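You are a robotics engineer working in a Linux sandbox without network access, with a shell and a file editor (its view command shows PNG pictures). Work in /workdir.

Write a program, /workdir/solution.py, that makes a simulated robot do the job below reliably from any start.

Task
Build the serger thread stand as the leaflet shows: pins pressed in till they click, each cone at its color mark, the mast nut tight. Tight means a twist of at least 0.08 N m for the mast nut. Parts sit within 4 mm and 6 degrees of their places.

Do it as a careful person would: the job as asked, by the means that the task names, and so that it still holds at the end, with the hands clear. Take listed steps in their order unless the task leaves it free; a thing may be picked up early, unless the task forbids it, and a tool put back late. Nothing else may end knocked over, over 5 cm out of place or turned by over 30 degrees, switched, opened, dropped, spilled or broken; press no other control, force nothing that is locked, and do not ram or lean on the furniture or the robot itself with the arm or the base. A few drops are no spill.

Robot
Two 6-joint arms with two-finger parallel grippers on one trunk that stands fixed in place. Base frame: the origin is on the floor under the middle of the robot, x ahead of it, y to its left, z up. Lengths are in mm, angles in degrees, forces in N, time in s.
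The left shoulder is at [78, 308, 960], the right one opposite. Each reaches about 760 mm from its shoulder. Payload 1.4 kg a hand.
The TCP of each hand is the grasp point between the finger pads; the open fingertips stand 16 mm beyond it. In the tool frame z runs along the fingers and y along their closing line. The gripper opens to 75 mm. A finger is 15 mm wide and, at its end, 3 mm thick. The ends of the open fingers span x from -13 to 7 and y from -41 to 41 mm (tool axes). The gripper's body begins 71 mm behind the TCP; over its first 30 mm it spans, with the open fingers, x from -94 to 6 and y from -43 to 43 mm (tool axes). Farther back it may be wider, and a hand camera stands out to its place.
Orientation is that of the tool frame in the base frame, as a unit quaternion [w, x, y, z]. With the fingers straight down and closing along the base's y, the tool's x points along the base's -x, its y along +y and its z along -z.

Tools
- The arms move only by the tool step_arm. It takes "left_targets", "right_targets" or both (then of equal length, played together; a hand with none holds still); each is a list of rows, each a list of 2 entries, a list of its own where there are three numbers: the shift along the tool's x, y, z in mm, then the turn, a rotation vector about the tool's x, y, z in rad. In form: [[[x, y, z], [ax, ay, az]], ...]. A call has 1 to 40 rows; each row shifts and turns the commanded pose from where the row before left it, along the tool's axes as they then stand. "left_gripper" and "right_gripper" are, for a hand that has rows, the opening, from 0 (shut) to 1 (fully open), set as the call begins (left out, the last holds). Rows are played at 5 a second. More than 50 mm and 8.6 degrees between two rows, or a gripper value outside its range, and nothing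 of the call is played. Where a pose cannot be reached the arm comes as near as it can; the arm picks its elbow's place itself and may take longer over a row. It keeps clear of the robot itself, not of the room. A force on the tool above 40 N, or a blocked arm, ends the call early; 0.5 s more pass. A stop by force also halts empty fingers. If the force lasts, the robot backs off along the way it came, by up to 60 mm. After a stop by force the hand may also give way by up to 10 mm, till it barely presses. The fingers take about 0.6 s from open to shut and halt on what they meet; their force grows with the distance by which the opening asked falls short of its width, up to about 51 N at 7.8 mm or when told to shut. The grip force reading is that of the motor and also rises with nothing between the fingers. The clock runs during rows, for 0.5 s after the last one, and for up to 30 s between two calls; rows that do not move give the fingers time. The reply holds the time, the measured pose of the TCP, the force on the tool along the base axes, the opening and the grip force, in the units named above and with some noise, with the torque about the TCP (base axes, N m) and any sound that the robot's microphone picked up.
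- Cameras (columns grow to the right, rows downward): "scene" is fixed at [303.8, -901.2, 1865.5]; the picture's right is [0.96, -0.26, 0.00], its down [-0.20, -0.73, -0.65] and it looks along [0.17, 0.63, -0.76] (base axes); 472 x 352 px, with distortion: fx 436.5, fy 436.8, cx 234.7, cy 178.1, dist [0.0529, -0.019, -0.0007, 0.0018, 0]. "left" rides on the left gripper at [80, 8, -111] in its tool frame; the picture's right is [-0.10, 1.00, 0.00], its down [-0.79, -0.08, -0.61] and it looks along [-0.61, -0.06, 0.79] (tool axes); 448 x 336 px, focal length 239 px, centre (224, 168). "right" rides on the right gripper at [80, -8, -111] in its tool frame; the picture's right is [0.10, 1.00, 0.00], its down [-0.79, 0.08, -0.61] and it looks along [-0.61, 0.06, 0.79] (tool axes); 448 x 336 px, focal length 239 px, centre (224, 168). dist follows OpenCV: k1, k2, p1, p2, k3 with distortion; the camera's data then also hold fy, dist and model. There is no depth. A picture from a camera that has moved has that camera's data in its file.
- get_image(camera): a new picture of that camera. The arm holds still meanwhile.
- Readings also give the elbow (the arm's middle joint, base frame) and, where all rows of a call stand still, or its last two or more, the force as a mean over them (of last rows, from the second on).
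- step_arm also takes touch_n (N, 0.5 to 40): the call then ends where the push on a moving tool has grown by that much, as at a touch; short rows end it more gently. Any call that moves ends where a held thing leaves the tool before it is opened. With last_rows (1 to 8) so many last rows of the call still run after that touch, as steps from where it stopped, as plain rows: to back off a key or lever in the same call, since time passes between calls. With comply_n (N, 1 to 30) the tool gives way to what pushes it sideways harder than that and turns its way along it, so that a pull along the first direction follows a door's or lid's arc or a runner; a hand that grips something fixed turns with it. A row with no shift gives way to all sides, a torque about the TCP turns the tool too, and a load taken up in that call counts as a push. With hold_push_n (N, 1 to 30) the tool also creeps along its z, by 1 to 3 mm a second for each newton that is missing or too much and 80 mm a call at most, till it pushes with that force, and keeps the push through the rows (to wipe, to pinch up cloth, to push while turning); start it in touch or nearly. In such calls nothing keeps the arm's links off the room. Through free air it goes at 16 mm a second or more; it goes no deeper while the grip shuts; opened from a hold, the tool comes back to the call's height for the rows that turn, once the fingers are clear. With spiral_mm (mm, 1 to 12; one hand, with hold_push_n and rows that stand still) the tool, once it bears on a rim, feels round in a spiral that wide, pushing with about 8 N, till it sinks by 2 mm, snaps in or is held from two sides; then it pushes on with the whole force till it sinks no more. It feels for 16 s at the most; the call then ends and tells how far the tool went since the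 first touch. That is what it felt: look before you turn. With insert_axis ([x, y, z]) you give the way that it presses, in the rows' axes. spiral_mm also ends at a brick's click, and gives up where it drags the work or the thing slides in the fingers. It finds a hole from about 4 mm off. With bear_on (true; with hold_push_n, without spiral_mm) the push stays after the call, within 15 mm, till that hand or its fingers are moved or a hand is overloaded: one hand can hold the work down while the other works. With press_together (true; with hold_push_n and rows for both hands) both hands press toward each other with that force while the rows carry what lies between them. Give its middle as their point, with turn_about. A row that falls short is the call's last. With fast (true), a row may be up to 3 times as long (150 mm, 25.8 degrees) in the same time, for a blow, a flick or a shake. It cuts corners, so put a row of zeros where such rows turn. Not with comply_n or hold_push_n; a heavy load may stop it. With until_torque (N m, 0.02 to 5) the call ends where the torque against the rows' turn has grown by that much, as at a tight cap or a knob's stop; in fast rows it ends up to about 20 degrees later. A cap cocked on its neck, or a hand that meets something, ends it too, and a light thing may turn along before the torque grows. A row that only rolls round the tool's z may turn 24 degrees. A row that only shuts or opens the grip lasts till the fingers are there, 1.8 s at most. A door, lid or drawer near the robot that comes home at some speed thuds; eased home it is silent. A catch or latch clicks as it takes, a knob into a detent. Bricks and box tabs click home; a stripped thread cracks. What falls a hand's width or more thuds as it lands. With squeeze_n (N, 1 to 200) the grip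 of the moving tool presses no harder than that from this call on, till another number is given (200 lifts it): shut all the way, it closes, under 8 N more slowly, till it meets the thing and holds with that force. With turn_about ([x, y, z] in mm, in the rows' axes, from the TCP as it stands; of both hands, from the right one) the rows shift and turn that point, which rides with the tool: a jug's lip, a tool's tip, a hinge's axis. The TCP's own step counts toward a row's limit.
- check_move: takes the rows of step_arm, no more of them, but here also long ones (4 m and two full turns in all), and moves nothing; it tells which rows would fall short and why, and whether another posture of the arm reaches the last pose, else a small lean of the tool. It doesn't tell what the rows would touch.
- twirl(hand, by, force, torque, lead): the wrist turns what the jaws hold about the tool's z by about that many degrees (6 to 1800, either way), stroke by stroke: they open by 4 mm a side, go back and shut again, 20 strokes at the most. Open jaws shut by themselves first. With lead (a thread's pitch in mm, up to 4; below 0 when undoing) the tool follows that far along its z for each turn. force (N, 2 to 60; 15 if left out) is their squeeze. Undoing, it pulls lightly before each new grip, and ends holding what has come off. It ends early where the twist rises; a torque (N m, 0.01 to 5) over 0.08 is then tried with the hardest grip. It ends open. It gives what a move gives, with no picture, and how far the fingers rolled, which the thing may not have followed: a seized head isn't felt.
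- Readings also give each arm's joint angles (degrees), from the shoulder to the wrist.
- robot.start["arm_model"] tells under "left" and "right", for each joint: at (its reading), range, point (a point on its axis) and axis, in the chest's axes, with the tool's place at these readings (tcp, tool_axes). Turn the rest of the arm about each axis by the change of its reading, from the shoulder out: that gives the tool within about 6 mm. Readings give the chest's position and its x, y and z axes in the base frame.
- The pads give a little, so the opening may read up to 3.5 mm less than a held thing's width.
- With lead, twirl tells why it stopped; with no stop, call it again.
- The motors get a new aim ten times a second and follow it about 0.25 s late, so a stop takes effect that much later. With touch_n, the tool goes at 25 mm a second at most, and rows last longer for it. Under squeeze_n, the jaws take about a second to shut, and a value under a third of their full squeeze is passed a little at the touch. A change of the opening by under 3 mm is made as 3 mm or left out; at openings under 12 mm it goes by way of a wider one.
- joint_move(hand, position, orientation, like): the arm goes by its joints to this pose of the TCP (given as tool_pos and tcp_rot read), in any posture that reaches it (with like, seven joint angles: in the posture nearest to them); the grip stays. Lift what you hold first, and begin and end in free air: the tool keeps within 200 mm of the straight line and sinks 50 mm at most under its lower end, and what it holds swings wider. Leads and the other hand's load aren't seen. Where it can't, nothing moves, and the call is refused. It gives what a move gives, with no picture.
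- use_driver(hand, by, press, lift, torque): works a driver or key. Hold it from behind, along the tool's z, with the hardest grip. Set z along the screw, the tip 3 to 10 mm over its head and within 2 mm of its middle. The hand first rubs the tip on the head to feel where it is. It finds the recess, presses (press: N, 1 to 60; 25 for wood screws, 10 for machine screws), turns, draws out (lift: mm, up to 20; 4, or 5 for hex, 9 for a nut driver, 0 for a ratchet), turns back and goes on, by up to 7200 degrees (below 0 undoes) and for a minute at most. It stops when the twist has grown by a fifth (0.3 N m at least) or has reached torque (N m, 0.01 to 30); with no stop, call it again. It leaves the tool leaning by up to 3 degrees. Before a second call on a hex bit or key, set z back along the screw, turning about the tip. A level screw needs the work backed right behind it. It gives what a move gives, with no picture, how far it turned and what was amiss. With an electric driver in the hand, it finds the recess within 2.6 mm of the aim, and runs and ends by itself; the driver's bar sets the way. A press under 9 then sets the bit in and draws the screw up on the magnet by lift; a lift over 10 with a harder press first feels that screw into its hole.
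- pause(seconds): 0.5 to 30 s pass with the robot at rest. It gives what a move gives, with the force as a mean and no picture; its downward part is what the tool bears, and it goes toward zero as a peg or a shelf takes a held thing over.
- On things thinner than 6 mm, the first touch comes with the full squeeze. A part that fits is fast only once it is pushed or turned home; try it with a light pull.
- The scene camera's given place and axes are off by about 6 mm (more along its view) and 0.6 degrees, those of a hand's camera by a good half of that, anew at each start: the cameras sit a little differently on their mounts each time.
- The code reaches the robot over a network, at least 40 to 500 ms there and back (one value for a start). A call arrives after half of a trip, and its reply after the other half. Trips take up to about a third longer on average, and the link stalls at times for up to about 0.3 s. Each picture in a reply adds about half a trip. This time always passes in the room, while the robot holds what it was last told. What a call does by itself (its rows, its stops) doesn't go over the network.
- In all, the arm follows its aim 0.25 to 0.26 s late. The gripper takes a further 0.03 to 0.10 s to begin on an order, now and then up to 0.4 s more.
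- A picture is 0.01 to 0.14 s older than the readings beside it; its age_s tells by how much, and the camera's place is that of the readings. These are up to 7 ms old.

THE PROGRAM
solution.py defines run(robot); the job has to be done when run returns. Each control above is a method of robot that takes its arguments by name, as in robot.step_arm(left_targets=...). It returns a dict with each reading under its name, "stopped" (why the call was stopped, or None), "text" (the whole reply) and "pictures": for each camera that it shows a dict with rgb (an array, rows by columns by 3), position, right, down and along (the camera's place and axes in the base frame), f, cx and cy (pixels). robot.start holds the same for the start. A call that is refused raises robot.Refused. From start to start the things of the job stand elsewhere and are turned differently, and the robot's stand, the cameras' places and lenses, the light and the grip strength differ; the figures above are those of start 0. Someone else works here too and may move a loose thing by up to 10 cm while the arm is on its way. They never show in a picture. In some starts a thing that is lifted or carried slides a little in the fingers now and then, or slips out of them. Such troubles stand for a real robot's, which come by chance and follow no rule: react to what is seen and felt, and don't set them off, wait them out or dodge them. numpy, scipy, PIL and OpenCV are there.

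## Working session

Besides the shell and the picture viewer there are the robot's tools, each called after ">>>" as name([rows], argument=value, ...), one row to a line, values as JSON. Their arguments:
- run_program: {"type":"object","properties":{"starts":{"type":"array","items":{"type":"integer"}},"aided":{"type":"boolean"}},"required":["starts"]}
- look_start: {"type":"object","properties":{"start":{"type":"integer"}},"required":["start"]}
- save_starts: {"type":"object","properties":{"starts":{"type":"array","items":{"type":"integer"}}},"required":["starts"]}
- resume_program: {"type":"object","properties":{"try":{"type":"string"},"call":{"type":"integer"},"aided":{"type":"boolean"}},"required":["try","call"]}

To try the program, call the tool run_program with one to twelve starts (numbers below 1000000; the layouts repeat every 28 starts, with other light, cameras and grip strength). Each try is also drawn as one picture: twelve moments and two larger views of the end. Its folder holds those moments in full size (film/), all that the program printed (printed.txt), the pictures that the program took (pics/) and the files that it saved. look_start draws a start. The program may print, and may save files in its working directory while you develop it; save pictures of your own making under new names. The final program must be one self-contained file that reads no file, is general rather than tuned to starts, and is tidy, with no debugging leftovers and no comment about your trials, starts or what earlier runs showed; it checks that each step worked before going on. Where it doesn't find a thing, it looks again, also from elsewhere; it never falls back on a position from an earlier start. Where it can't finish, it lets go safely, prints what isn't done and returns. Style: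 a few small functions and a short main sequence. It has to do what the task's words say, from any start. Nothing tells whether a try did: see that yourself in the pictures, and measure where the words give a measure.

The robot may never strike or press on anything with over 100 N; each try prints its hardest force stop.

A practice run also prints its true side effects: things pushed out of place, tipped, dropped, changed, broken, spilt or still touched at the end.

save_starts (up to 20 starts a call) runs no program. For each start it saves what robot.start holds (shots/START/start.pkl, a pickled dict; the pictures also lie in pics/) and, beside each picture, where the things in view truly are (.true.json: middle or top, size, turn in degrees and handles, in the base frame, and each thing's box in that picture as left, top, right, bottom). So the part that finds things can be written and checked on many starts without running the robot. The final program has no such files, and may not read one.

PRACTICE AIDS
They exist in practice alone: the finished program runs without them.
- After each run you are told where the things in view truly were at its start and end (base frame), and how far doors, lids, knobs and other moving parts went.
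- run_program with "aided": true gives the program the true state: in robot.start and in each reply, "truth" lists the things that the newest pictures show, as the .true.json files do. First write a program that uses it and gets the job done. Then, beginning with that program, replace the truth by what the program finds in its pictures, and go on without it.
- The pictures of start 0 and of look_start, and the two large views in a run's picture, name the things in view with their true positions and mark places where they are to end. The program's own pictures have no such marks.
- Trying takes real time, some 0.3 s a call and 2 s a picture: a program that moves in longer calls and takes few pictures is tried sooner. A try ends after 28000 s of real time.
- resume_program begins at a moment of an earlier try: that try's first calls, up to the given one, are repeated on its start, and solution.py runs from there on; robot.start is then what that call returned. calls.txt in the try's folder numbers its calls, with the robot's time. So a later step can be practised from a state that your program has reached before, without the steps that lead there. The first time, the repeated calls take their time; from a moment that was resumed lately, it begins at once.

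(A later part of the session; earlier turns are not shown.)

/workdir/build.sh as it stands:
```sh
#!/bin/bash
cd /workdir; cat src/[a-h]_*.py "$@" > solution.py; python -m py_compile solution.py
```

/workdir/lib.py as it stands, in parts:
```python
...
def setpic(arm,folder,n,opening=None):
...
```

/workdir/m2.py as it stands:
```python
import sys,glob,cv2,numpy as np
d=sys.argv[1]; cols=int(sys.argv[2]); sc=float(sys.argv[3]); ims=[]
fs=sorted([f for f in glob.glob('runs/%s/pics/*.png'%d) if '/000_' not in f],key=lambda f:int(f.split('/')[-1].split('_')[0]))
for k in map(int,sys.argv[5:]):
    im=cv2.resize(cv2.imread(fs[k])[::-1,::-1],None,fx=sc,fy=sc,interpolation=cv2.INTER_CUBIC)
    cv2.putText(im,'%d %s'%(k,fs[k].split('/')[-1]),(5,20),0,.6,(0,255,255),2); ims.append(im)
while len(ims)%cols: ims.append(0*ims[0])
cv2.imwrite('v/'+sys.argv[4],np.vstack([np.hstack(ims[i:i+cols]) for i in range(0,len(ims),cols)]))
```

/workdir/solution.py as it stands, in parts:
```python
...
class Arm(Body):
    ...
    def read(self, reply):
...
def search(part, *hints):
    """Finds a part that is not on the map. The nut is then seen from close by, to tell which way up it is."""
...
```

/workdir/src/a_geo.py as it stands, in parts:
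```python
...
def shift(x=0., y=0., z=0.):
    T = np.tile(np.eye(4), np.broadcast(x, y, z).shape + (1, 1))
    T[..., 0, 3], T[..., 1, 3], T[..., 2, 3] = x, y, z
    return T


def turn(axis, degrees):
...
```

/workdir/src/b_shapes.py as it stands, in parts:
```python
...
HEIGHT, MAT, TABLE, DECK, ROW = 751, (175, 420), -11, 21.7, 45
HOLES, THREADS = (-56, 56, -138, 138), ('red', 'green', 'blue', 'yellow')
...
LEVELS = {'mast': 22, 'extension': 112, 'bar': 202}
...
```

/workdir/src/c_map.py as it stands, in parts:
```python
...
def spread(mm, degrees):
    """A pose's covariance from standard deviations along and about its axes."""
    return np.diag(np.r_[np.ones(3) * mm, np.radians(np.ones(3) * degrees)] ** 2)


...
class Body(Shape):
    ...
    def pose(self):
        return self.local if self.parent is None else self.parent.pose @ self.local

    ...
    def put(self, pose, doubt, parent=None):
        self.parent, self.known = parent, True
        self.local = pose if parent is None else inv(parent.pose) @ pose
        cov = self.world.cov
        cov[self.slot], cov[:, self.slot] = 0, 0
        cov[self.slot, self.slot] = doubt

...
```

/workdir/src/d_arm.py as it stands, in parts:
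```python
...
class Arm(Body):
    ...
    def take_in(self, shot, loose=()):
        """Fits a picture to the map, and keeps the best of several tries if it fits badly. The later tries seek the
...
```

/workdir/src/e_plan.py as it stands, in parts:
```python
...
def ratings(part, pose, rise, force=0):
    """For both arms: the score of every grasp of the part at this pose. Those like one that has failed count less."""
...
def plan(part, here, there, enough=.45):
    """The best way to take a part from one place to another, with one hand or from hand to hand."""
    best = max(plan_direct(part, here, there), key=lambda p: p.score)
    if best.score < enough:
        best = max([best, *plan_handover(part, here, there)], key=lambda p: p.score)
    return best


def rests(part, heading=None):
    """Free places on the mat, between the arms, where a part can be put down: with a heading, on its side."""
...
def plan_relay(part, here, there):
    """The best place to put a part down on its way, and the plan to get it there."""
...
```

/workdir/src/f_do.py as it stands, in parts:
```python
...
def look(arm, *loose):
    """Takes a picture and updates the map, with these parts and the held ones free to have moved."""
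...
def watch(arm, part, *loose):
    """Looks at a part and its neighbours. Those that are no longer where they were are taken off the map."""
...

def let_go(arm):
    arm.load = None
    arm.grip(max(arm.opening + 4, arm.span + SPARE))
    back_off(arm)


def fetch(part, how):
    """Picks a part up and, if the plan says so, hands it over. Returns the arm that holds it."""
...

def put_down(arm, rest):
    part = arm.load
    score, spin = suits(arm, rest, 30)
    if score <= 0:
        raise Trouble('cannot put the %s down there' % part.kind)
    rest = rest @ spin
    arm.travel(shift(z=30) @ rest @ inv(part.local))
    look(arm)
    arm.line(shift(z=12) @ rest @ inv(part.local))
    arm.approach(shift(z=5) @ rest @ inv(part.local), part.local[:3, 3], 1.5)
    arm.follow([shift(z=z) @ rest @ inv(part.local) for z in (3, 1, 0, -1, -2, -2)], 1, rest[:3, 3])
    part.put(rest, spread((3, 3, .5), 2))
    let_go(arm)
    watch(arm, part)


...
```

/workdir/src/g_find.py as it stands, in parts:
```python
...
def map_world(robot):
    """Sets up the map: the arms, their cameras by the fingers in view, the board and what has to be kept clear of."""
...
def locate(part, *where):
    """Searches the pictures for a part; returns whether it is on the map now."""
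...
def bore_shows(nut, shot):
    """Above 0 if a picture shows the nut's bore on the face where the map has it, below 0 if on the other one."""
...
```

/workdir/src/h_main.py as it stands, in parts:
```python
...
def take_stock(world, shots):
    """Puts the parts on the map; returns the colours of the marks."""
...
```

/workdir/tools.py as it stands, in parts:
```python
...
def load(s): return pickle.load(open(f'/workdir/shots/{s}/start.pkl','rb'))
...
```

```bash
cd /workdir; python3 m2.py 045_start436 4 1.25 a.png 156 157 158 159 160 161 162 163 164 165 166 167; cat rep.py rep408.py; cat src/x_log.py src/x_short.py src/x_only.py src/x_run.py; ls runs | tr '\n' ' '
```

```text
import lib
from lib import *
def start_of(f):
    p='runs/%s/start.pkl'%f
    return pickle.load(open(p,'rb')) if os.path.exists(p) else tl.load(int(f.split('start')[1]))
def names(f): return [x.split('_')[-1][:-5] for x in sorted([x for x in glob.glob('/workdir/runs/%s/pics/*.json'%f) if '/000_' not in x and 'true' not in x],key=lambda x:int(x.split('/')[-1].split('_')[0]))]
_init=World.__init__; SEED=[0]
def init(w): _init(w); w.random=np.random.default_rng(SEED[0])
World.__init__=init
N=[0]; _u=World.update
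def u(*a,**k): N[0]+=1; return _u(*a,**k)
World.update=u
def replay(f,seed):
    SEED[0]=seed; w,shots=map_world(types.SimpleNamespace(start=start_of(f)))
    w.parts+=[Body(w,'pin',shift(*xy,2),spread(.5,.5)) for xy in RACK]+[Body(w,k,shift(*xy),spread(.5,.5)) for k,xy in BLOCKS.items()]
    out=[]
    for n,name in enumerate(names(f)[:10 if '203' in f else 11]):
        arm=w.arms[name=='right']; shot=setpic(arm,f,n); before=arm.camera.pose; G=adjoint(inv(before))@arm.camera.sensitivity(); D=G@w.cov@G.T; N[0]=0
        arm.take_in(shot); bs=w.fixed+w.parts; s=sum(b.seen for b in bs); v=untwist(inv(before)@arm.camera.pose)
        out.append((arm.camera.pose,shot.pose is not None,s,sum(b.seen*b.match for b in bs)/(s+1e-6),np.sqrt(v@np.linalg.solve(D,v)),N[0]))
    return out,len(shots),w
if __name__=='__main__':
    fs=sorted(os.path.basename(d) for d in glob.glob('runs/03[25]_*'))[int(sys.argv[1])::2]
    for f in fs:
        t0=time.time(); R=[replay(f,s) for s in range(int(sys.argv[2]))]; line=[]
        for n in range(len(R[0][0])):
            rs=[r[0][n] for r in R]; P=np.array([apply(r[0],[(0,0,330)])[0] for r in rs]); best=np.median(P,0); bad=norm(P-best,axis=1)>5
            g=[r for r,b in zip(rs,bad) if not b] or rs
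            line.append('%d/%.2f/%.1f'%tuple(np.median([r[2:5] for r in g],0))+''.join(' !%.2f%s'%(r[3],'' if r[1] else 'n') for r,b in zip(rs,bad) if b)+'a'*sum(r[5]>1 for r in rs))
        print(f[-3:],min(r[1] for r in R),' '.join(line),'%.0fs'%(time.time()-t0),flush=True)
import lib
from lib import *
F='042_start408'
r=types.SimpleNamespace(start=tl.load(408)); w,shots=map_world(r); L,R=w.arms
for k in range(11):
    a=L if k<5 else R
    if k==5: L.known=False
    s=setpic(a,F,k,75); a.take_in(s); shots.append(s)
lib.survey=lambda w:[]
take_stock(w,[s for s in shots if s.pose is not None])
print([(p.kind,p.known,(p.pose[:3,3]+tl.origin(408)).round().tolist()) for p in w.parts[6:]])
os.makedirs('v/r',exist_ok=True); os.chdir('v/r')
def lk(k,op,*loose):
    R.snap=lambda:setpic(R,F,k,op); COUNT[0]=k
    s=look(R,*loose)
    if s.pose is None: print(k,'NOFIT'); s.pose=R.camera.pose
    overlay(w,s)
def pin(k0,k1,y):
    setpic(R,F,k0+3,33.4); p=min(w.parts[:4],key=lambda p:norm((p.pose-R.pose)[:2,3]))
    for k in range(k0,k0+4): lk(k,33.4,p)
    p.put(p.pose,spread(.9,1.5),R); R.load=p
    lk(k0+4,10.4); seat=shift(ROW,y,DECK-12)
    for k in range(k0+5,k1):
        lk(k,10.4,w.fixed[2]); G=adjoint(inv(shift(*p.pose[:3,3])))@p.sensitivity()
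        print(k,'tip',(p.pose-seat)[:3,3],'axis',p.pose[:2,2]*57.3,'sd',np.sqrt(np.diag(G@w.cov@G.T))[:3],'local',p.local[:3,3],'err',deg(inv(R.reading)@R.local),' '.join('%s %.2f/%.0f'%(b.kind,b.match,b.seen) for b in w.fixed+w.parts if b.known and b.seen>4),flush=True)
    p.put(seat,spread(.7,.7)); R.load=None; lk(k1,33.4,p); p.done=True
pin(11,18,-56); pin(19,29,56); pin(30,92,-138)

class Proxy:
    def __init__(self, robot, n=0): self._r, self.start, self.Refused, self.n, self.last, self.truth = robot, robot.start, robot.Refused, n, robot.start, []
    def __getattr__(self, k):
        def f(**a):
            r = getattr(self._r, k)(**a); self.n += 1
            if 't' in r: self.last = r
            if 'truth' in r: self.truth = r['truth']
            odd = [l for l in r['text'].split('\n') if k != 'get_image' and ('short' in l or not l.startswith(('left', 'right', 'chest', 't:', 'stops so', 'stopped in', 'truth', 'every row'))) and l.strip()]
            if odd or r.get('stopped'): print('      #%d %s: %s | %s' % (self.n, k, r.get('stopped'), ' '.join(odd)[:300]))
            return r
        return f

class Pick(pickle.Pickler):
    def persistent_id(self, o):
        if isinstance(o, Proxy): return 'robot'
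        if isinstance(o, type) and globals().get(o.__name__) is o: return 'class ' + o.__name__
def checkpoint(w, tag):
    n = w.arms[0].robot.n
    with open('ck%04d.pkl' % n, 'wb') as f: Pick(f).dump((w, COUNT[0]))
    print('CHECKPOINT', n, tag, 't', w.arms[0].robot.last['t'])
def restore(robot, folder, n):
    proxy = Proxy(robot, n)
    class U(pickle.Unpickler):
        def persistent_load(self, k): return proxy if k == 'robot' else globals()[k[6:]]
    w, COUNT[0] = U(open('/workdir/runs/%s/ck%04d.pkl' % (folder, n), 'rb')).load()
    return w

def wrap(owner, name, after=None, before=None):
    get = (lambda: owner[name]) if isinstance(owner, dict) else (lambda: getattr(owner, name))
    f = get()
    def g(*a, **k):
        s = before(*a, **k) if before else None
        r = f(*a, **k)
        if after: after(r, s, *a, **k)
        return r
    if isinstance(owner, dict): owner[name] = g
    else: setattr(owner, name, g)

def terr(b):
    w = b.world; ts = [t for t in w.arms[0].robot.truth if NAMES.get(t['name']) == b.kind and 'centre' in t]
    if not ts or w.o is None: return -1
    return min(norm(t['centre'] - w.o - apply(b.pose, [b.middle])[0]) for t in ts)
def _look(shot, s, arm, *loose):
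    w = arm.world; bs = list(dict.fromkeys(w.fixed + list(loose) + [a.load for a in w.arms if a.load]))
    print('  look', COUNT[0], '#%d' % arm.robot.n, arm.name, 'tool', deg(inv(s[0]) @ arm.pose), ' '.join('%s %.2f' % (b.kind, b.match) for b in w.fixed if b.seen > 4),
          *['| %s m%.2f s%.0f e%.1f %s' % (b.kind, b.match, b.seen, terr(b), deg(inv(s[1][b]) @ b.local)) for b in bs if b not in w.fixed and b in s[1]],
          *['| low %s%s m%.2f s%.0f e%.1f' % (b.kind, '*' * b.done, b.match, b.seen, terr(b)) for b in w.parts if b.known and b not in bs and b.seen > 10 and b.match < .45])
    if shot.pose is None: print('  NO FIT'); shot.pose = arm.camera.pose; overlay(w, shot, arm.name); shot.pose = None
    else: overlay(w, shot, arm.name)
wrap(globals(), 'look', _look, lambda arm, *l: (arm.pose, {b: b.local for b in arm.world.parts}))
def _rel(m): return deg(inv(m.host.pose @ m.seat) @ m.part.pose)
wrap(Mating, 'hover', lambda r, s, m: print('    hover', np.array(m.offset), _rel(m), 'calls', m.arm.robot.n - s, 'trim', m.arm.trim), lambda m: m.arm.robot.n)
wrap(Mating, 'push', lambda r, s, m, h, f, *a: print('    push #%d to %.1f with %.0f:' % (m.arm.robot.n, h[-1], f), _rel(m), 'F', m.arm.force, 'open', m.arm.opening))
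wrap(globals(), 'seize', lambda r, s, g, p: print('   seized', p.kind, 'width', g.arm.opening, 'of', g.width, 'miss', deg(inv(p.pose @ g.tool) @ g.arm.pose)))
def _gr(g, p): return '%s at %s dir %s w %.0f' % (g.arm.name, g.tool[:3, 3].round(), g.tool[:3, 2], g.width) if g else ''
wrap(globals(), 'fetch', None, lambda p, how: print(' fetch', p.kind, p.pose[:3, 3].round(), 'score %.2f' % how.score, _gr(how.first, p), '->', _gr(how.second, p), '' if how.meeting is None else how.meeting[:3, 3].round()))
wrap(globals(), 'put_down', None, lambda arm, rest: print(' put down at', rest[:3, 3]))
wrap(globals(), 'plan_strokes', lambda r, s, nut, seat: print(' strokes', _gr(r[0], nut), r[1]))
wrap(Screwing, 'inspect', lambda r, s, m: print('    top: nut', m.nut.pose[:3, 3], 'bar', m.bar.pose[:3, 3], 'heading %.1f' % (-2 - m.skew())))
wrap(Screwing, 'stroke', lambda r, s, m, **k: print('    stroke #%d torque' % m.arm.robot.n, m.arm.torque, 'twist %.2f' % r, 'idle', np.array([np.median(t) if m.height < 2.5 else t[-1] for t in m.idle]), 'turned %.0f' % m.turned, 'open', m.arm.opening))
wrap(globals(), 'colour_shown', lambda r, s, p, shot: print('    colour', p.kind, '%.2f e%.1f' % (r, terr(p))))
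FITS_ = []
wrap(World, 'update', lambda r, s, *a: FITS_.append('%d/%d' % r))
wrap(Arm, 'take_in', lambda r, s, *a: len(FITS_) > 1 and print('   tries', *FITS_), lambda *a: FITS_.clear())
SCORES = []
wrap(globals(), 'refine', lambda r, s, *a: SCORES.append(r[0]))
def _locate(r, s, part, shots, *a, **k):
    print(' locate', part.kind, part.colour, r, np.sort(SCORES)[::-1][:3], apply(part.pose, [part.middle])[0].round(), 'axis', part.pose[:3, 2], 'e%.1f' % terr(part)); SCORES.clear()
wrap(globals(), 'locate', _locate)
wrap(globals(), 'read_marks', lambda r, s, *a: print(' marks', r))
wrap(globals(), 'bore_shows', lambda r, s, *a: print('    bore %.2f' % r))

def build(world, colours):
    mast = persist(install, world, 'mast', world.fixed[3], shift(ROW, 0, 22))
    extension = persist(install, world, 'extension', mast, shift(z=90))
    lengthwise = turn('z', -90 * round(np.degrees(np.arctan2(extension.pose[1, 0], extension.pose[0, 0])) / 90))
    bar = persist(install, world, 'bar', extension, shift(z=89.8) @ lengthwise)
    world.parts[-1].known = False
    persist(fasten, world, bar)

def run(robot):
    World.o = None
    w, shots = map_world(Proxy(robot))
    pickle.dump(robot.start, open('start.pkl', 'wb'))
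    m = [t['centre'] for t in robot.start.get('truth', []) if t['name'] == 'steel mast']
    w.o = np.array([m[0][0] + 65, m[0][1] + 240, 751.]) if m else None
    take_stock(w, shots)
    for _ in range(2500): print(end=' ')

RESUME, STOP = None, 99
_run, _persist, _map, _stock, STEP = run, persist, map_world, take_stock, [0]
def persist(step, w, *a):
    STEP[0] += 1
    if STEP[0] <= len(w.results): return w.results[STEP[0] - 1]
    checkpoint(w, 'step %d' % STEP[0])
    if STEP[0] > STOP: raise Trouble('stop')
    w.results.append(_persist(step, w, *a)); return w.results[-1]
def map_world(robot):
    if RESUME: return restore(robot, *RESUME), None
    World.o = None
    w, shots = _map(Proxy(robot)); w.results = []
    m = [t['centre'] for t in robot.start.get('truth', []) if t['name'] == 'steel mast']
    w.o = np.array([m[0][0] + 65, m[0][1] + 240, 751.]) if m else None
    return w, shots
def take_stock(w, shots):
    if not RESUME: w.colours = _stock(w, shots)
    return w.colours
def run(robot):
    try: _run(robot)
    except Exception: traceback.print_exc(file=sys.stdout)
    for _ in range(2500): print(end=' ')
002_start1 004_start0 005_start0 005_start25 005_start7 006_start25 007_start25 007_start3 008_start25 009_start17 009_start25 010_start17 010_start25 011_start25 012_start19 012_start25 013_start0 013_start25 014_start25 015_start25 016_start25 017_start25 018_start25 019_start0 019_start5 020_start0 020_start5 021_start0 021_start5 022_start0 022_start12 022_start15 022_start16 022_start18 022_start2 022_start22 022_start24 022_start5 022_start6 022_start8 022_start9 023_start28 023_start33 023_start36 023_start44 023_start48 023_start50 025_start56 025_start58 025_start61 025_start62 025_start63 025_start65 025_start68 025_start71 025_start72 025_start74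 025_start78 025_start80 026_start0 028_start56 028_start72 028_start78 029_start107 029_start108 029_start84 029_start90 029_start91 029_start92 029_start95 029_start99 030_start99 031_start92 032_start113 032_start116 032_start118 032_start122 032_start127 032_start128 032_start132 032_start136 035_start200 035_start201 035_start202 035_start203 035_start204 035_start205 035_start206 035_start207 035_start208 035_start209 035_start210 035_start211 036_start136 037_start127 037_start132 037_start311 037_start313 037_start314 037_start323 037_start330 037_start332 038_start336 038_start338 038_start343 038_start344 038_start345 038_start347 038_start348 038_start349 038_start350 038_start353 038_start354 038_start363 039_start353 040_start353 041_start383 041_start385 042_start393 042_start395 042_start396 042_start398 042_start402 042_start407 042_start408 042_start409 042_start414 042_start415 042_start417 042_start418 044_start415 045_start408 045_start415 045_start420 045_start422 045_start425 045_start427 045_start432 045_start434 045_start436 045_start440 045_start443 045_start444 
```

View /workdir/v/a.png

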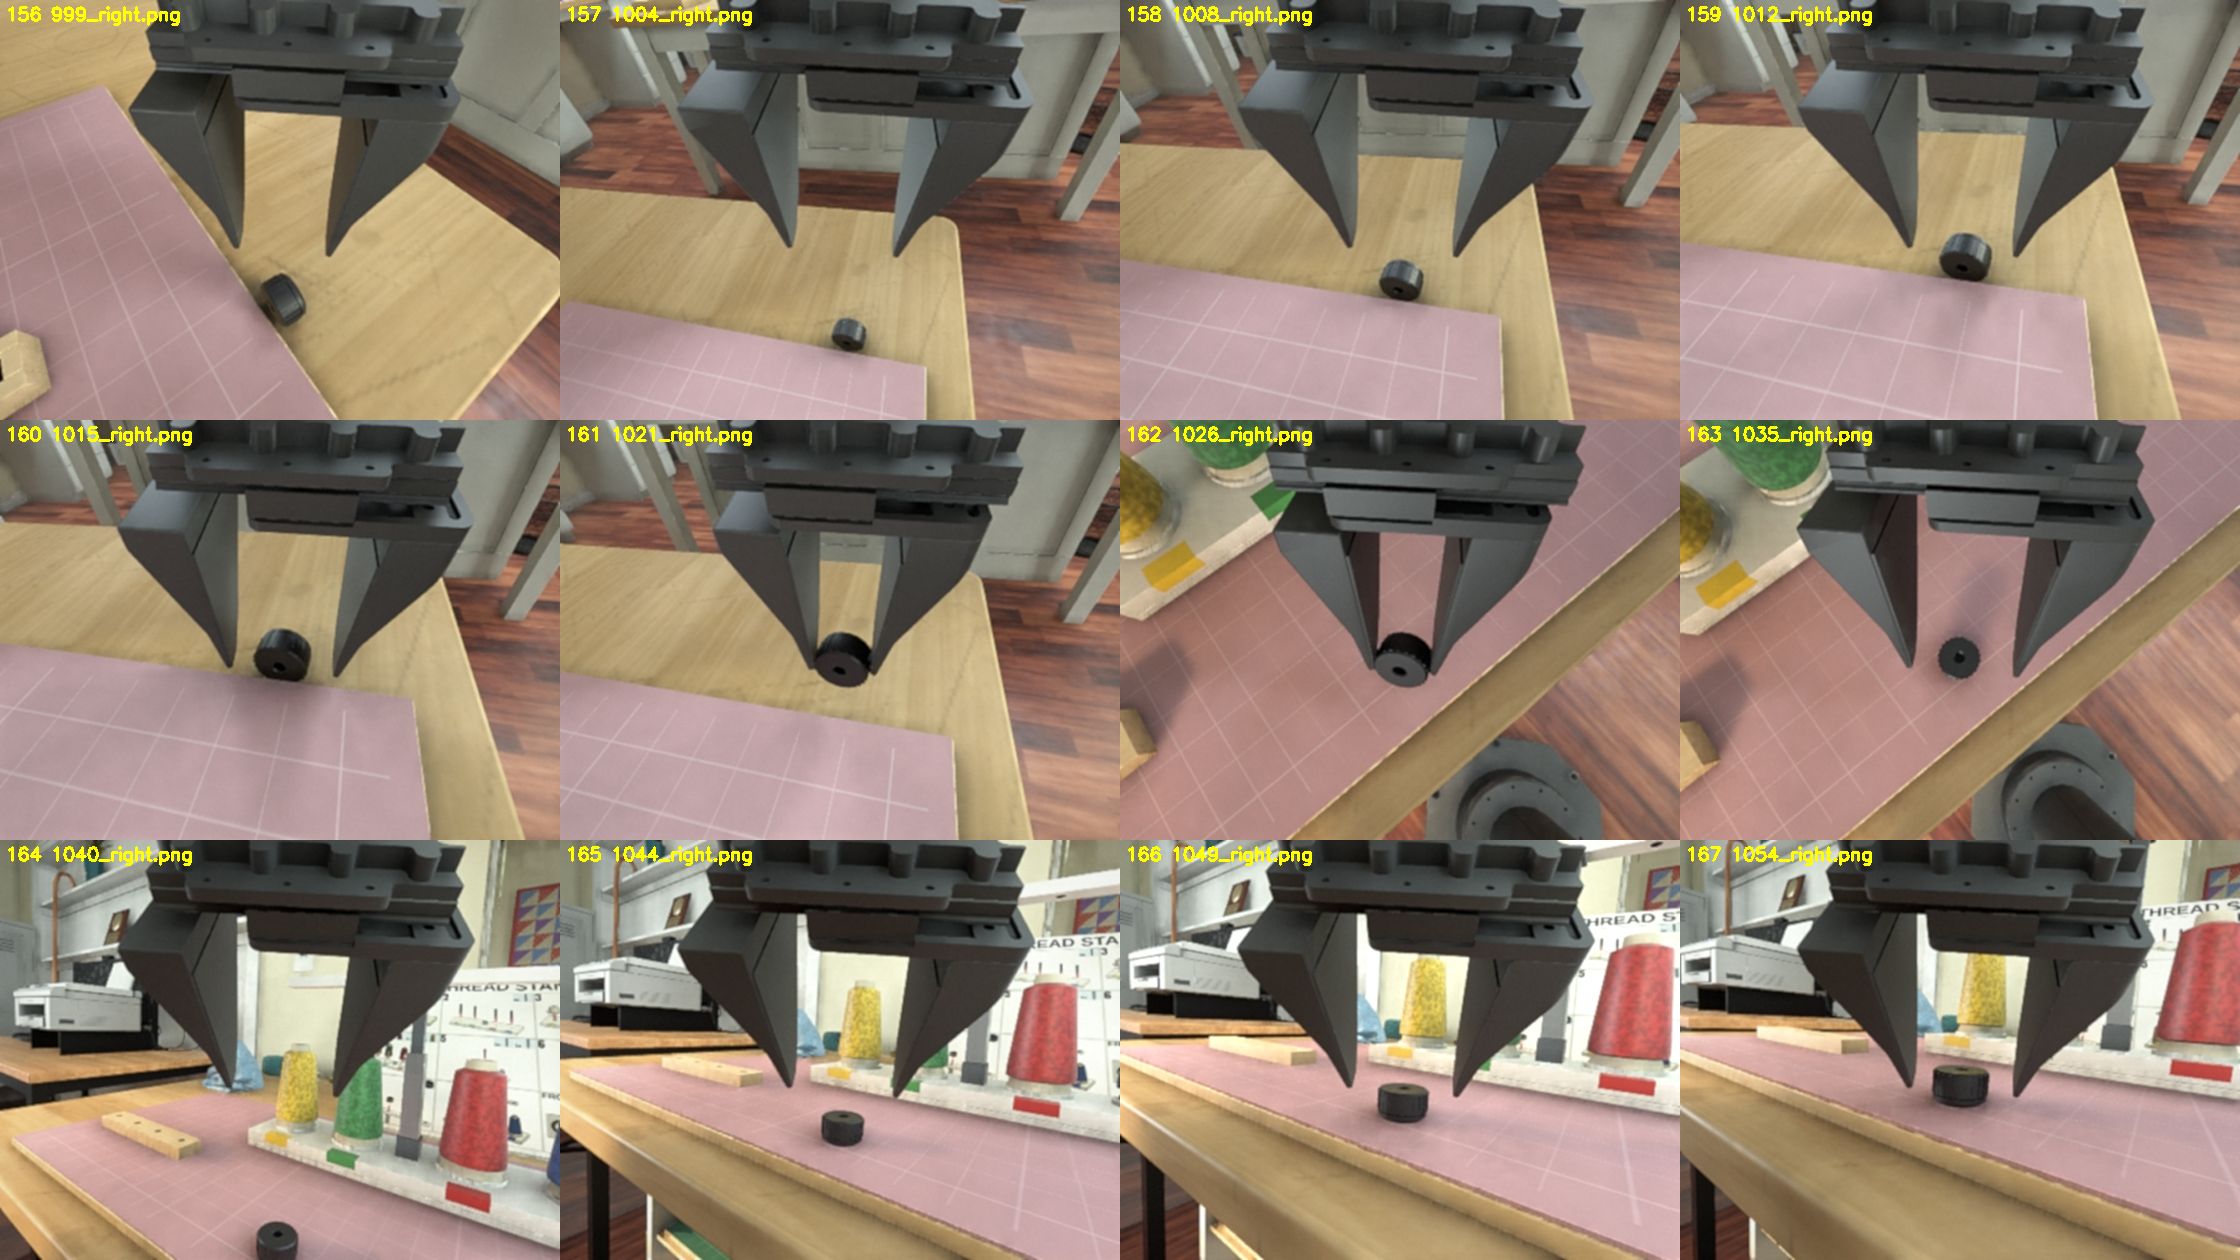

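```bash
cd /workdir; for d in runs/0{29,30,31,32,35,36,37,38,39,40,41,42,44,45}_*; do echo $(stat -c '%y' $d | cut -c1-16) $(stat -c '%z' $d/calls.txt | cut -c12-16) $d $(wc -l < $d/calls.txt); done; ls -l --time-style=full-iso old | tail -8; cat lib.py; grep -h "locate nut" runs/*/printed.txt | awk '{print}' | grep -E '\-(0\.9|1\. )[0-9 ]*\] e' | head; grep -h "bore" runs/*/printed.txt | sort | uniq -c | sort -k3 -n
```

```text
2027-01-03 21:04 21:04 runs/029_start107 1121
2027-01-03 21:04 21:04 runs/029_start108 1111
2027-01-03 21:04 21:04 runs/029_start84 1047
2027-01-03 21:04 21:04 runs/029_start90 1122
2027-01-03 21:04 21:04 runs/029_start91 1143
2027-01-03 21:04 21:04 runs/029_start92 2596
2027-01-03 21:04 21:04 runs/029_start95 933
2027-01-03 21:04 21:04 runs/029_start99 507
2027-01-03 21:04 21:04 runs/030_start99 585
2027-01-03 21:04 21:04 runs/031_start92 1176
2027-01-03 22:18 22:18 runs/032_start113 966
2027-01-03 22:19 22:19 runs/032_start116 1030
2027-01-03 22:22 22:22 runs/032_start118 990
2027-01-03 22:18 22:18 runs/032_start122 926
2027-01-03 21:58 21:58 runs/032_start127 660
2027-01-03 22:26 22:26 runs/032_start128 1096
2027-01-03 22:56 22:56 runs/032_start132 1236
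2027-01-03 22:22 22:22 runs/032_start136 1028
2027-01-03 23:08 23:08 runs/035_start200 39
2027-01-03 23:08 23:08 runs/035_start201 39
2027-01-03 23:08 23:08 runs/035_start202 39
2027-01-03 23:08 23:08 runs/035_start203 37
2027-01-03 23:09 23:09 runs/035_start204 39
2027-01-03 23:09 23:09 runs/035_start205 39
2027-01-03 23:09 23:09 runs/035_start206 39
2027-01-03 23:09 23:09 runs/035_start207 39
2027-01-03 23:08 23:08 runs/035_start208 39
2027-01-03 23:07 23:07 runs/035_start209 39
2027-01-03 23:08 23:08 runs/035_start210 39
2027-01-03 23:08 23:08 runs/035_start211 39
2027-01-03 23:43 23:43 runs/036_start136 155
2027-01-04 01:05 01:05 runs/037_start127 1018
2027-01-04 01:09 01:09 runs/037_start132 1081
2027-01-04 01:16 01:16 runs/037_start311 988
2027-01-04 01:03 01:03 runs/037_start313 1067
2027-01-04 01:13 01:13 runs/037_start314 1075
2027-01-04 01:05 01:05 runs/037_start323 1031
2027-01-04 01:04 01:04 runs/037_start330 967
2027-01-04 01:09 01:09 runs/037_start332 1026
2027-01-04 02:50 02:50 runs/038_start336 1050
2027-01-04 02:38 02:38 runs/038_start338 898
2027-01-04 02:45 02:45 runs/038_start343 980
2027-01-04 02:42 02:42 runs/038_start344 949
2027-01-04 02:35 02:35 runs/038_start345 829
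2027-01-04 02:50 02:50 runs/038_start347 996
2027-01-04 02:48 02:48 runs/038_start348 995
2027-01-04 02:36 02:36 runs/038_start349 849
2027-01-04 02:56 02:56 runs/038_start350 1109
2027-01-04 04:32 04:32 runs/038_start353 1620
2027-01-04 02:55 02:55 runs/038_start354 950
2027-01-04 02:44 02:44 runs/038_start363 914
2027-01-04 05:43 05:43 runs/039_start353 914
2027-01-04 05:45 05:45 runs/040_start353 4
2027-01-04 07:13 07:13 runs/041_start383 1113
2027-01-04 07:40 07:40 runs/041_start385 1259
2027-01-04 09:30 09:30 runs/042_start393 1175
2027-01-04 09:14 09:14 runs/042_start395 1126
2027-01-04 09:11 09:11 runs/042_start396 1134
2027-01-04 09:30 09:30 runs/042_start398 1394
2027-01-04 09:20 09:20 runs/042_start402 1162
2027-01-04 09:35 09:35 runs/042_start407 1287
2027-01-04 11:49 11:49 runs/042_start408 2206
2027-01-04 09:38 09:38 runs/042_start409 1175
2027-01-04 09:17 09:17 runs/042_start414 1198
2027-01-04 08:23 08:23 runs/042_start415 278
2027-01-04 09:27 09:27 runs/042_start417 1224
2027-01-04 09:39 09:39 runs/042_start418 1219
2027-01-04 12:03 12:03 runs/044_start415 90
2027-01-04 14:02 14:02 runs/045_start408 1345
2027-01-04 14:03 14:03 runs/045_start415 1424
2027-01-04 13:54 13:54 runs/045_start420 1397
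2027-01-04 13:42 13:42 runs/045_start422 1159
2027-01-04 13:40 13:40 runs/045_start425 1226
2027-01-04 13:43 13:43 runs/045_start427 1182
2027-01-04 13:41 13:41 runs/045_start432 1228
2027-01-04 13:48 13:48 runs/045_start434 1291
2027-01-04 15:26 15:26 runs/045_start436 2624
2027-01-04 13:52 13:52 runs/045_start440 1312
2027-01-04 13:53 13:53 runs/045_start443 1283
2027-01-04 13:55 13:55 runs/045_start444 1270
drwxr-xr-x 2 agent agent  4096 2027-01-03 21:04:10.582337690 +0000 src2
drwxr-xr-x 2 agent agent  4096 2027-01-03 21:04:10.582337690 +0000 src3
drwxr-xr-x 2 agent agent  4096 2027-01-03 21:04:36.206338626 +0000 src4
drwxr-xr-x 2 agent agent  4096 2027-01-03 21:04:57.170339393 +0000 src5
drwxr-xr-x 2 agent agent  4096 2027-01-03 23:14:45.502077413 +0000 src6
drwxr-xr-x 2 agent agent  4096 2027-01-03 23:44:36.691307410 +0000 src7
drwxr-xr-x 2 agent agent  4096 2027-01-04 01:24:25.285173082 +0000 src8
drwxr-xr-x 2 agent agent  4096 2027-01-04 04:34:45.449409607 +0000 src9
import sys,time,json
exec(''.join(open('/workdir/src/'+f).read() for f in ('a_geo.py','b_shapes.py','c_map.py','d_arm.py','e_plan.py','f_do.py','g_find.py','h_main.py','x_dbg.py')))
import tools as tl
def ck(folder,n):
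    class U(pickle.Unpickler):
        def persistent_load(self, k): return None if k == 'robot' else globals()[k[6:]]
    return U(open('/workdir/runs/%s/ck%04d.pkl' % (folder, n), 'rb')).load()[0]
def setpic(arm,folder,n,opening=None):
    fn=sorted([f for f in glob.glob('/workdir/runs/%s/pics/*.json'%folder) if '/000_' not in f and 'true' not in f],key=lambda f:int(f.split('/')[-1].split('_')[0]))[n]; assert arm.name in fn
    c=json.load(open(fn))
    C=shift(*c['position']); C[:3,:3]=Rotation.from_matrix(np.c_[c['right'],c['down'],c['along']]).as_matrix()
    along, right = unit(np.array([-80, -8. * arm.side, 104])), unit(np.array([-8. * arm.side, 80, 0]))
    mount = shift(80, 8 * arm.side, -111); mount[:3, :3] = np.c_[right, np.cross(along, right), along]
    T=C@inv(mount); x,y,z,w=Rotation.from_matrix(T[:3,:3]).as_quat(); n_=arm.name
    arm.read({n_+'_tcp_rot':[w,x,y,z],n_+'_tool_pos':T[:3,3],n_+'_contact_force':[0,0,0],n_+'_joint angles':0,n_+'_wrist_torque':0,n_+'_opening':opening or arm.opening})
    return Shot(np.array(Image.open(fn[:-4]+'png'))[...,:3])
 locate nut dark True [0.67 0.64 0.59] [ 24. -13.  40.] axis [-0.23  0.05 -0.97] e443.0
 locate nut dark True [0.68 0.65 0.57] [45.  4. 32.] axis [ 0.2   0.22 -0.96] e465.4
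 locate nut dark False [0.29 0.   0.  ] [300. 548.  -2.] axis [ 0.02 -0.01 -1.  ] e589.1
 locate nut dark True [0.85 0.85 0.47] [110.  -9.   9.] axis [-0.05 -0.11 -0.99] e2.1
 locate nut dark False [] [110.  -9.   9.] axis [-0.05 -0.11 -0.99] e2.1
 locate nut dark False [0.5  0.49 0.43] [270. 565.  -3.] axis [-0.01 -0.   -1.  ] e596.8
 locate nut dark False [0.41 0.39 0.39] [272. 567.  -3.] axis [-0.01  0.   -1.  ] e598.9
 locate nut dark True [0.9  0.89 0.76] [111. -11.   9.] axis [ 0.01 -0.06 -1.  ] e1.9
 locate nut dark False [] [111. -11.   9.] axis [ 0.01 -0.06 -1.  ] e1.9
 locate nut dark False [0.31 0.31 0.26] [272. 567.  -3.] axis [-0.01 -0.   -1.  ] e598.4
      1     bore -0.29
      1     bore -0.27
      1     bore -0.17
      1     bore -0.16
      2     bore -0.15
      2     bore -0.14
      1     bore -0.13
      2     bore -0.12
      1     bore -0.10
      1     bore -0.09
      2     bore -0.07
      1     bore -0.06
      1     bore -0.04
      1     bore -0.01
     14     bore -0.00
     22     bore 0.00
      4     bore 0.01
      4     bore 0.02
      9     bore 0.03
     12     bore 0.04
      9     bore 0.05
      8     bore 0.06
     18     bore 0.07
     10     bore 0.08
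      2     bore 0.09
      3     bore 0.10
      6     bore 0.11
      4     bore 0.12
      4     bore 0.13
     12     bore 0.14
     10     bore 0.15
      6     bore 0.16
      1     bore 0.17
      2     bore 0.18
      2     bore 0.19
      2     bore 0.20
      1     bore 0.21
      1     bore 0.22
      1     bore 0.23
      1     bore 0.30
```

```bash
cd /workdir; grep -n "class Body" -A62 solution.py
```

```text
272:class Body(Shape):
273-    """Something with an estimated pose in its parent's frame (the board's, if it has none)."""
274-
275-    def __init__(self, world, kind, local, doubt, parent=None):
276-        super().__init__(SHAPES.get(kind, []))
277-        self.world, self.kind, self.local, self.parent = world, kind, local, parent
278-        self.slot = world.enrol(self, doubt)
279-        self.known, self.steady, self.done, self.colour = True, False, False, PAINT.get(kind)
280-        self.seen, self.match, self.misses = 0, 0, []
281-
282-    @property
283-    def pose(self):
284-        return self.local if self.parent is None else self.parent.pose @ self.local
285-
286-    @property
287-    def layer(self):
288-        return list(COLOURS).index(self.colour)
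289-
290-    def put(self, pose, doubt, parent=None):
291-        self.parent, self.known = parent, True
292-        self.local = pose if parent is None else inv(parent.pose) @ pose
293-        cov = self.world.cov
294-        cov[self.slot], cov[:, self.slot] = 0, 0
295-        cov[self.slot, self.slot] = doubt
296-
297-    def loosen(self, doubt):
298-        self.world.cov[self.slot, self.slot] += doubt
299-
300-    def frozen(self):
301-        copy = Shape(self.solids)
302-        copy.kind, copy.pose = self.kind, self.pose
303-        return copy
304-
305-    def nudge(self, step):
306-        self.local = self.local @ twist(step)
307-
308-    def effect(self):
309-        return np.eye(6)
310-
311-    def sensitivity(self):
312-        """How the filter's variables move this body, as a twist in the board's frame."""
313-        G = np.zeros((6, len(self.world.cov))) if self.parent is None else self.parent.sensitivity()
314-        G[:, self.slot] += adjoint(self.pose) @ self.effect()
315-        return G
316-
317-
318-class Shot:
319-    """A hand camera's picture with its edges and colours. The grey gripper at its foot sets the white balance."""
320-
321-    def __init__(self, rgb):
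322-        self.rgb, self.pose = rgb, None
323-        smooth = cv2.GaussianBlur(rgb.astype(np.float32), (0, 0), .7)
324-        self.gx, self.gy = cv2.Sobel(smooth, -1, 1, 0, scale=1 / 8), cv2.Sobel(smooth, -1, 0, 1, scale=1 / 8)
325-        self.ridges = np.array([self.ridge(np.cos(a), np.sin(a)) for a in np.arange(8) * np.pi / 8])
326-        red, green, blue = np.moveaxis(np.log(smooth + 8), 2, 0)
327-        tones = np.dstack([red - green, blue - green, green])
328-        tones[..., :2] -= .7 * np.median(tones[-40:, 150:300, :2], axis=(0, 1))
329-        self.colours = np.array([cv2.inRange(tones, *bounds) > 0 for bounds in COLOURS.values()], np.int8)
330-
331-    def ridge(self, c, s):
332-        g = norm(self.gx * c + self.gy * s, axis=2) - norm(self.gy * c - self.gx * s, axis=2)
333-        return cv2.GaussianBlur(cv2.dilate(((g - 2) / 14).clip(0, 1).astype(np.float32), np.ones((2, 2))), (0, 0), 1)
334-
```

>>> save_starts(starts=[436])

```text
shots/436: start.pkl, pics/000_scene.true.json, pics/000_right.true.json, pics/000_left.true.json
```

```bash
cd /workdir; for f in $(grep -lE "bore -0\.(0[4-9]|[12])" runs/*/printed.txt); do echo "== $f"; grep -E "bore|locate nut|fetch nut|put down|Trouble|built|Gave" $f | tail -22 | cut -c1-200; done | head -150
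```

```text
== runs/025_start72/printed.txt
 locate nut dark True [0.68 0.65 0.57] [45.  4. 32.] axis [ 0.2   0.22 -0.96] e465.4
 locate nut dark False [0.58 0.53 0.45] [45.  2. 29.] axis [-0.74 -0.55  0.38] e463.6
 locate nut dark True [0.81 0.68 0.55] [-109. -436.   -3.] axis [ 0.   -0.01  1.  ] e7.0
 locate nut dark True [0.92 0.87 0.85] [-113. -433.    3.] axis [-0.02 -1.    0.  ] e1.1
 locate nut dark True [0.86 0.85 0.82] [-112. -433.    2.] axis [-0.06 -1.   -0.01] e0.7
    bore 0.19
    bore 0.00
    bore 0.00
    bore 0.00
 locate nut dark True [0.9  0.88 0.88] [-112. -433.    2.] axis [-0.09 -0.99 -0.05] e0.6
 locate nut dark True [0.84 0.82 0.76] [-113. -433.    3.] axis [-0.07 -1.    0.  ] e0.9
    bore 0.23
    bore 0.00
    bore 0.05
    bore 0.03
 fetch nut [-112. -425.    3.] score 0.76 right at [-11.   0.  11.] dir [ 0.99  0.   -0.1 ] w 27 ->  
Trouble: the nut does not go on
Trouble: the nut does not go on
Trouble: the nut does not go on
Trouble: the nut does not go on
Trouble: the nut does not go on
The stand is built.
== runs/025_start80/printed.txt
 locate nut dark True [0.98 0.92 0.84] [ -92. -458.   -3.] axis [-0.  0.  1.] e1.8
Trouble: a holder has moved
 put down at [-80.  80.   0.]
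Trouble: a cone has moved
Trouble: a cone has moved
 locate nut dark True [1.07 1.07 1.02] [ -92. -457.   -3.] axis [-0.01 -0.03  1.  ] e1.0
 locate nut dark True [0.95 0.92 0.91] [ -92. -457.   -1.] axis [ 0.04 -0.07  1.  ] e1.9
    bore -0.09
    bore -0.27
    bore -0.04
    bore -0.15
 fetch nut [ -92. -457.    7.] score 0.29 right at [-1. -2. -1.] dir [0.1  0.18 0.98] w 27 -> left at [ 4. -2. 14.] dir [-0.7   0.4  -0.59] w 27 [-69.  31. 325.]
The stand is built.
== runs/028_start72/printed.txt
 locate nut dark False [] [50.  2. 30.] axis [-0.82  0.41  0.39] e465.0
 locate nut dark False [0.65 0.58 0.54] [40. -3. 35.] axis [ 0.99  0.08 -0.08] e457.3
 locate nut dark True [1.02 0.69 0.47] [44.  3. 27.] axis [-0.55  0.26  0.8 ] e463.8
 locate nut dark False [] [44.  3. 27.] axis [-0.55  0.26  0.8 ] e463.8
Trouble: cannot find the nut
 locate nut dark True [1.   0.51 0.41] [45.  3. 25.] axis [-0.6   0.07  0.8 ] e464.4
 locate nut dark False [] [45.  3. 25.] axis [-0.6   0.07  0.8 ] e464.4
 locate nut dark False [0.56 0.45 0.41] [45.  5. 34.] axis [-0.33  0.94 -0.03] e466.5
 locate nut dark True [0.99 0.5  0.43] [45.  3. 27.] axis [-0.7   0.28  0.66] e464.5
 locate nut dark False [] [45.  3. 27.] axis [-0.7   0.28  0.66] e464.5
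 locate nut dark False [0.57 0.5  0.45] [ 43. 186.  10.] axis [ 0.1  -1.    0.01] e638.6
 locate nut dark True [0.88 0.55 0.42] [44.  1. 28.] axis [-0.44  0.63  0.64] e462.4
 locate nut dark False [] [44.  1. 28.] axis [-0.44  0.63  0.64] e462.4
 locate nut dark True [0.92 0.65 0.58] [-113. -434.    3.] axis [-0.08 -1.    0.03] e0.9
 locate nut dark True [0.9  0.89 0.87] [-112. -431.    3.] axis [-0.39  0.21  0.89] e2.2
 locate nut dark True [0.85 0.82 0.79] [-112. -433.    3.] axis [-0.08 -1.   -0.  ] e1.3
    bore 0.22
    bore 0.00
    bore 0.00
    bore 0.03
 fetch nut [-111. -426.    3.] score 0.76 right at [-11.   0.  12.] dir [ 0.98  0.   -0.21] w 27 ->  
The stand is built.
== runs/029_start108/printed.txt
 locate nut dark True [1.06 1.01 0.77] [ -92. -457.   -3.] axis [-0. -0.  1.] e1.0
Trouble: the cone has moved
Trouble: the holder has moved
 put down at [-90. 120.   0.]
Trouble: the cone has moved
Trouble: cannot make out the scene round the cone
Trouble: the cone has moved
 locate nut dark True [1.06 1.05 1.  ] [ -92. -457.   -3.] axis [ 0.01 -0.01  1.  ] e0.9
 locate nut dark True [0.97 0.97 0.95] [ -92. -458.   -3.] axis [ 0. -0.  1.] e1.3
    bore -0.14
    bore -0.12
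    bore -0.14
 fetch nut [ -92. -458.    5.] score 0.28 right at [ 0.  0. -1.] dir [0. 0. 1.] w 27 -> left at [ 4. -7. 17.] dir [-0.37  0.64 -0.67] w 27 [-202.  -30.  272.]
The stand is built.
== runs/037_start332/printed.txt
 locate nut dark True [1.03 0.98 0.74] [ -92. -456.   -3.] axis [ 0. -0.  1.] e1.7
 put down at [-90. 120.   0.]
 locate nut dark True [1.11 1.11 1.05] [ -92. -456.   -3.] axis [ 0.   -0.01  1.  ] e1.3
 locate nut dark True [1. 1. 1.] [ -92. -456.   -2.] axis [0. 0. 1.] e1.3
    bore -0.17
    bore -0.29
    bore -0.12
    bore -0.15
 fetch nut [ -92. -456.    6.] score 0.30 right at [-4. -1. -0.] dir [0.39 0.11 0.91] w 27 -> left at [ 1. -5. 13.] dir [-0.22  0.84 -0.5 ] w 27 [-215.   21.  268.]
The stand is built.
```

```bash
cd /workdir; cat > t53.py <<'E'
import lib
from lib import *
F='045_start436'
r=types.SimpleNamespace(start=tl.load(436)); w,shots=map_world(r); L,R=w.arms
for k in range(11):
    a=L if k<5 else R
    if k==5: L.known=False
    s=setpic(a,F,k,75); a.take_in(s); shots.append(s)
lib.survey=lambda w:[]
take_stock(w,[s for s in shots if s.pose is not None])
by=lambda k:[p for p in w.parts if p.kind==k]
for i,y in enumerate(HOLES):
    for k,z in (('pin',0),('holder',12),('cone',15.9)):
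        p=by(k)[i]; p.put(shift(ROW,y,DECK-12+z),spread(.7,.7)); p.done=True
        if k=='cone': p.colour={138:'yellow',56:'green',-56:'red',-138:'blue'}[y]
for k in LEVELS: p=by(k)[0]; p.put(shift(ROW,0,LEVELS[k]),spread(.7,.7)); p.done=True
nut=w.parts[-1]; nut.known=False
def lk(k,op,*loose):
    R.snap=lambda:setpic(R,F,k,op); return look(R,*loose)
far=[s for s in (lk(k,42) for k in range(152,156)) if s.pose is not None]
print(locate(nut,far,nut.pose[:3,3],(nut.pose,)),nut.pose[:3,2:].T)
close=[lk(156,42)]
print(locate(nut,close+far,nut.pose[:3,3],[nut.pose]),nut.pose[:3,2:].T)
print('far',[round(bore_shows(nut,s),3) for s in far],'close',[round(bore_shows(nut,s),3) for s in close])
for k in range(157,161):
    s=lk(k,49,nut); print(k,round(bore_shows(nut,s),3),nut.match,flush=True)
setpic(R,F,163,49); L.known=True; setpic(L,F,4,75)
pickle.dump(0,open('/dev/null','wb'))
goal=shift(ROW,0,LEVELS['bar']+18)
rest=next(rests(nut)); print('rest',rest[:3,3])
nut.put(rest@shift(z=nut.high[2])@turn('x',180),spread(1,1))
t=time.time(); there=ratings(nut,goal,14,3); here=ratings(nut,nut.pose,30)
for _ in range(2):
    p=plan(nut,here,there); print('plan',p.score,p.second is not None,time.time()-t,flush=True)
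    s,f,rs=plan_relay(nut,here,there); print('relay',s,f and f.second is not None,time.time()-t,flush=True)
E
timeout 280 python3 t53.py
```

```text
True [[  -0.52    0.3     0.8 ]
 [-107.52 -434.73   -4.66]]
True [[  -0.63    0.22    0.75]
 [-108.76 -432.97   -2.75]]
far [np.float64(0.027), np.float64(0.155), np.float64(0.162), np.float64(0.103)] close [np.float64(0.139)]
157 0.127 0.44052347754207355
158 0.123 0.38271405014250764
159 0.097 0.3963494578135397
160 -0.07 0.5163527435100352
rest [-140.    60.     0.1]
plan 0.2752991565519827 True 3.696748733520508
relay 0.260453983180543 True 17.969847440719604
plan 0.27428625774939164 True 21.124921321868896
relay 0.25962916205819514 True 35.687960624694824
```

```bash
cd /workdir; python3 - <<'E'
p='src/f_do.py'; s=open(p).read()
a='''def put_down(arm, rest):
    part = arm.load
'''
b='''def put_down(arm, rest):
    """Sets the held part down and sees that it is there and, of the nut, which way up."""
    part = arm.load
'''
assert s.count(a)==1; s=s.replace(a,b)
a='''    let_go(arm)
    watch(arm, part)


def unload'''
b='''    let_go(arm)
    watch(arm, part)
    if part.kind == 'nut':
        search(part)


def unload'''
assert s.count(a)==1; s=s.replace(a,b)
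open(p,'w').write(s)
E
./build.sh; cp solution.py old/final_v3.py; diff old/final_v2.py solution.py
python3 - <<'E'
import glob,json
for d in ['045_start408','042_start408','045_start436']:
    fs=sorted([f for f in glob.glob(f'runs/{d}/pics/*.json') if '/000_' not in f and 'true' not in f],key=lambda f:int(f.split('/')[-1].split('_')[0]))
    P=[json.load(open(f))['position'] for f in fs]
    k=max(i for i,p in enumerate(P) if p[1]<-380)
    print(d,k,[(fs[i].split('_')[-1][0],*[round(v) for v in P[i]]) for i in range(k-1,k+9)])
E
```

```text
1143a1144
>     """Sets the held part down and sees that it is there and, of the nut, which way up."""
1156a1158,1159
>     if part.kind == 'nut':
>         search(part)
045_start408 160 [('r', 449, -418, 872), ('r', 450, -418, 908), ('r', 339, -39, 913), ('r', 333, -38, 927), ('r', 300, -144, 907), ('r', 299, -144, 829), ('r', 236, 61, 988), ('r', 327, -102, 1020), ('r', 217, -160, 954), ('r', 450, -256, 961)]
042_start408 212 [('r', 448, -468, 897), ('r', 448, -465, 927), ('r', 288, 69, 753), ('r', 240, 93, 736), ('r', 288, -142, 905), ('r', 286, -140, 823), ('r', 312, -123, 801), ('r', 321, -111, 786), ('r', 318, -110, 821), ('r', 469, -122, 1036)]
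045_start436 161 [('r', 422, -410, 865), ('r', 420, -412, 901), ('r', 398, 2, 942), ('r', 413, -16, 961), ('r', 269, -119, 907), ('r', 267, -118, 826), ('r', 294, -105, 805), ('r', 306, -97, 792), ('r', 305, -98, 830), ('r', 484, -151, 1026)]
```

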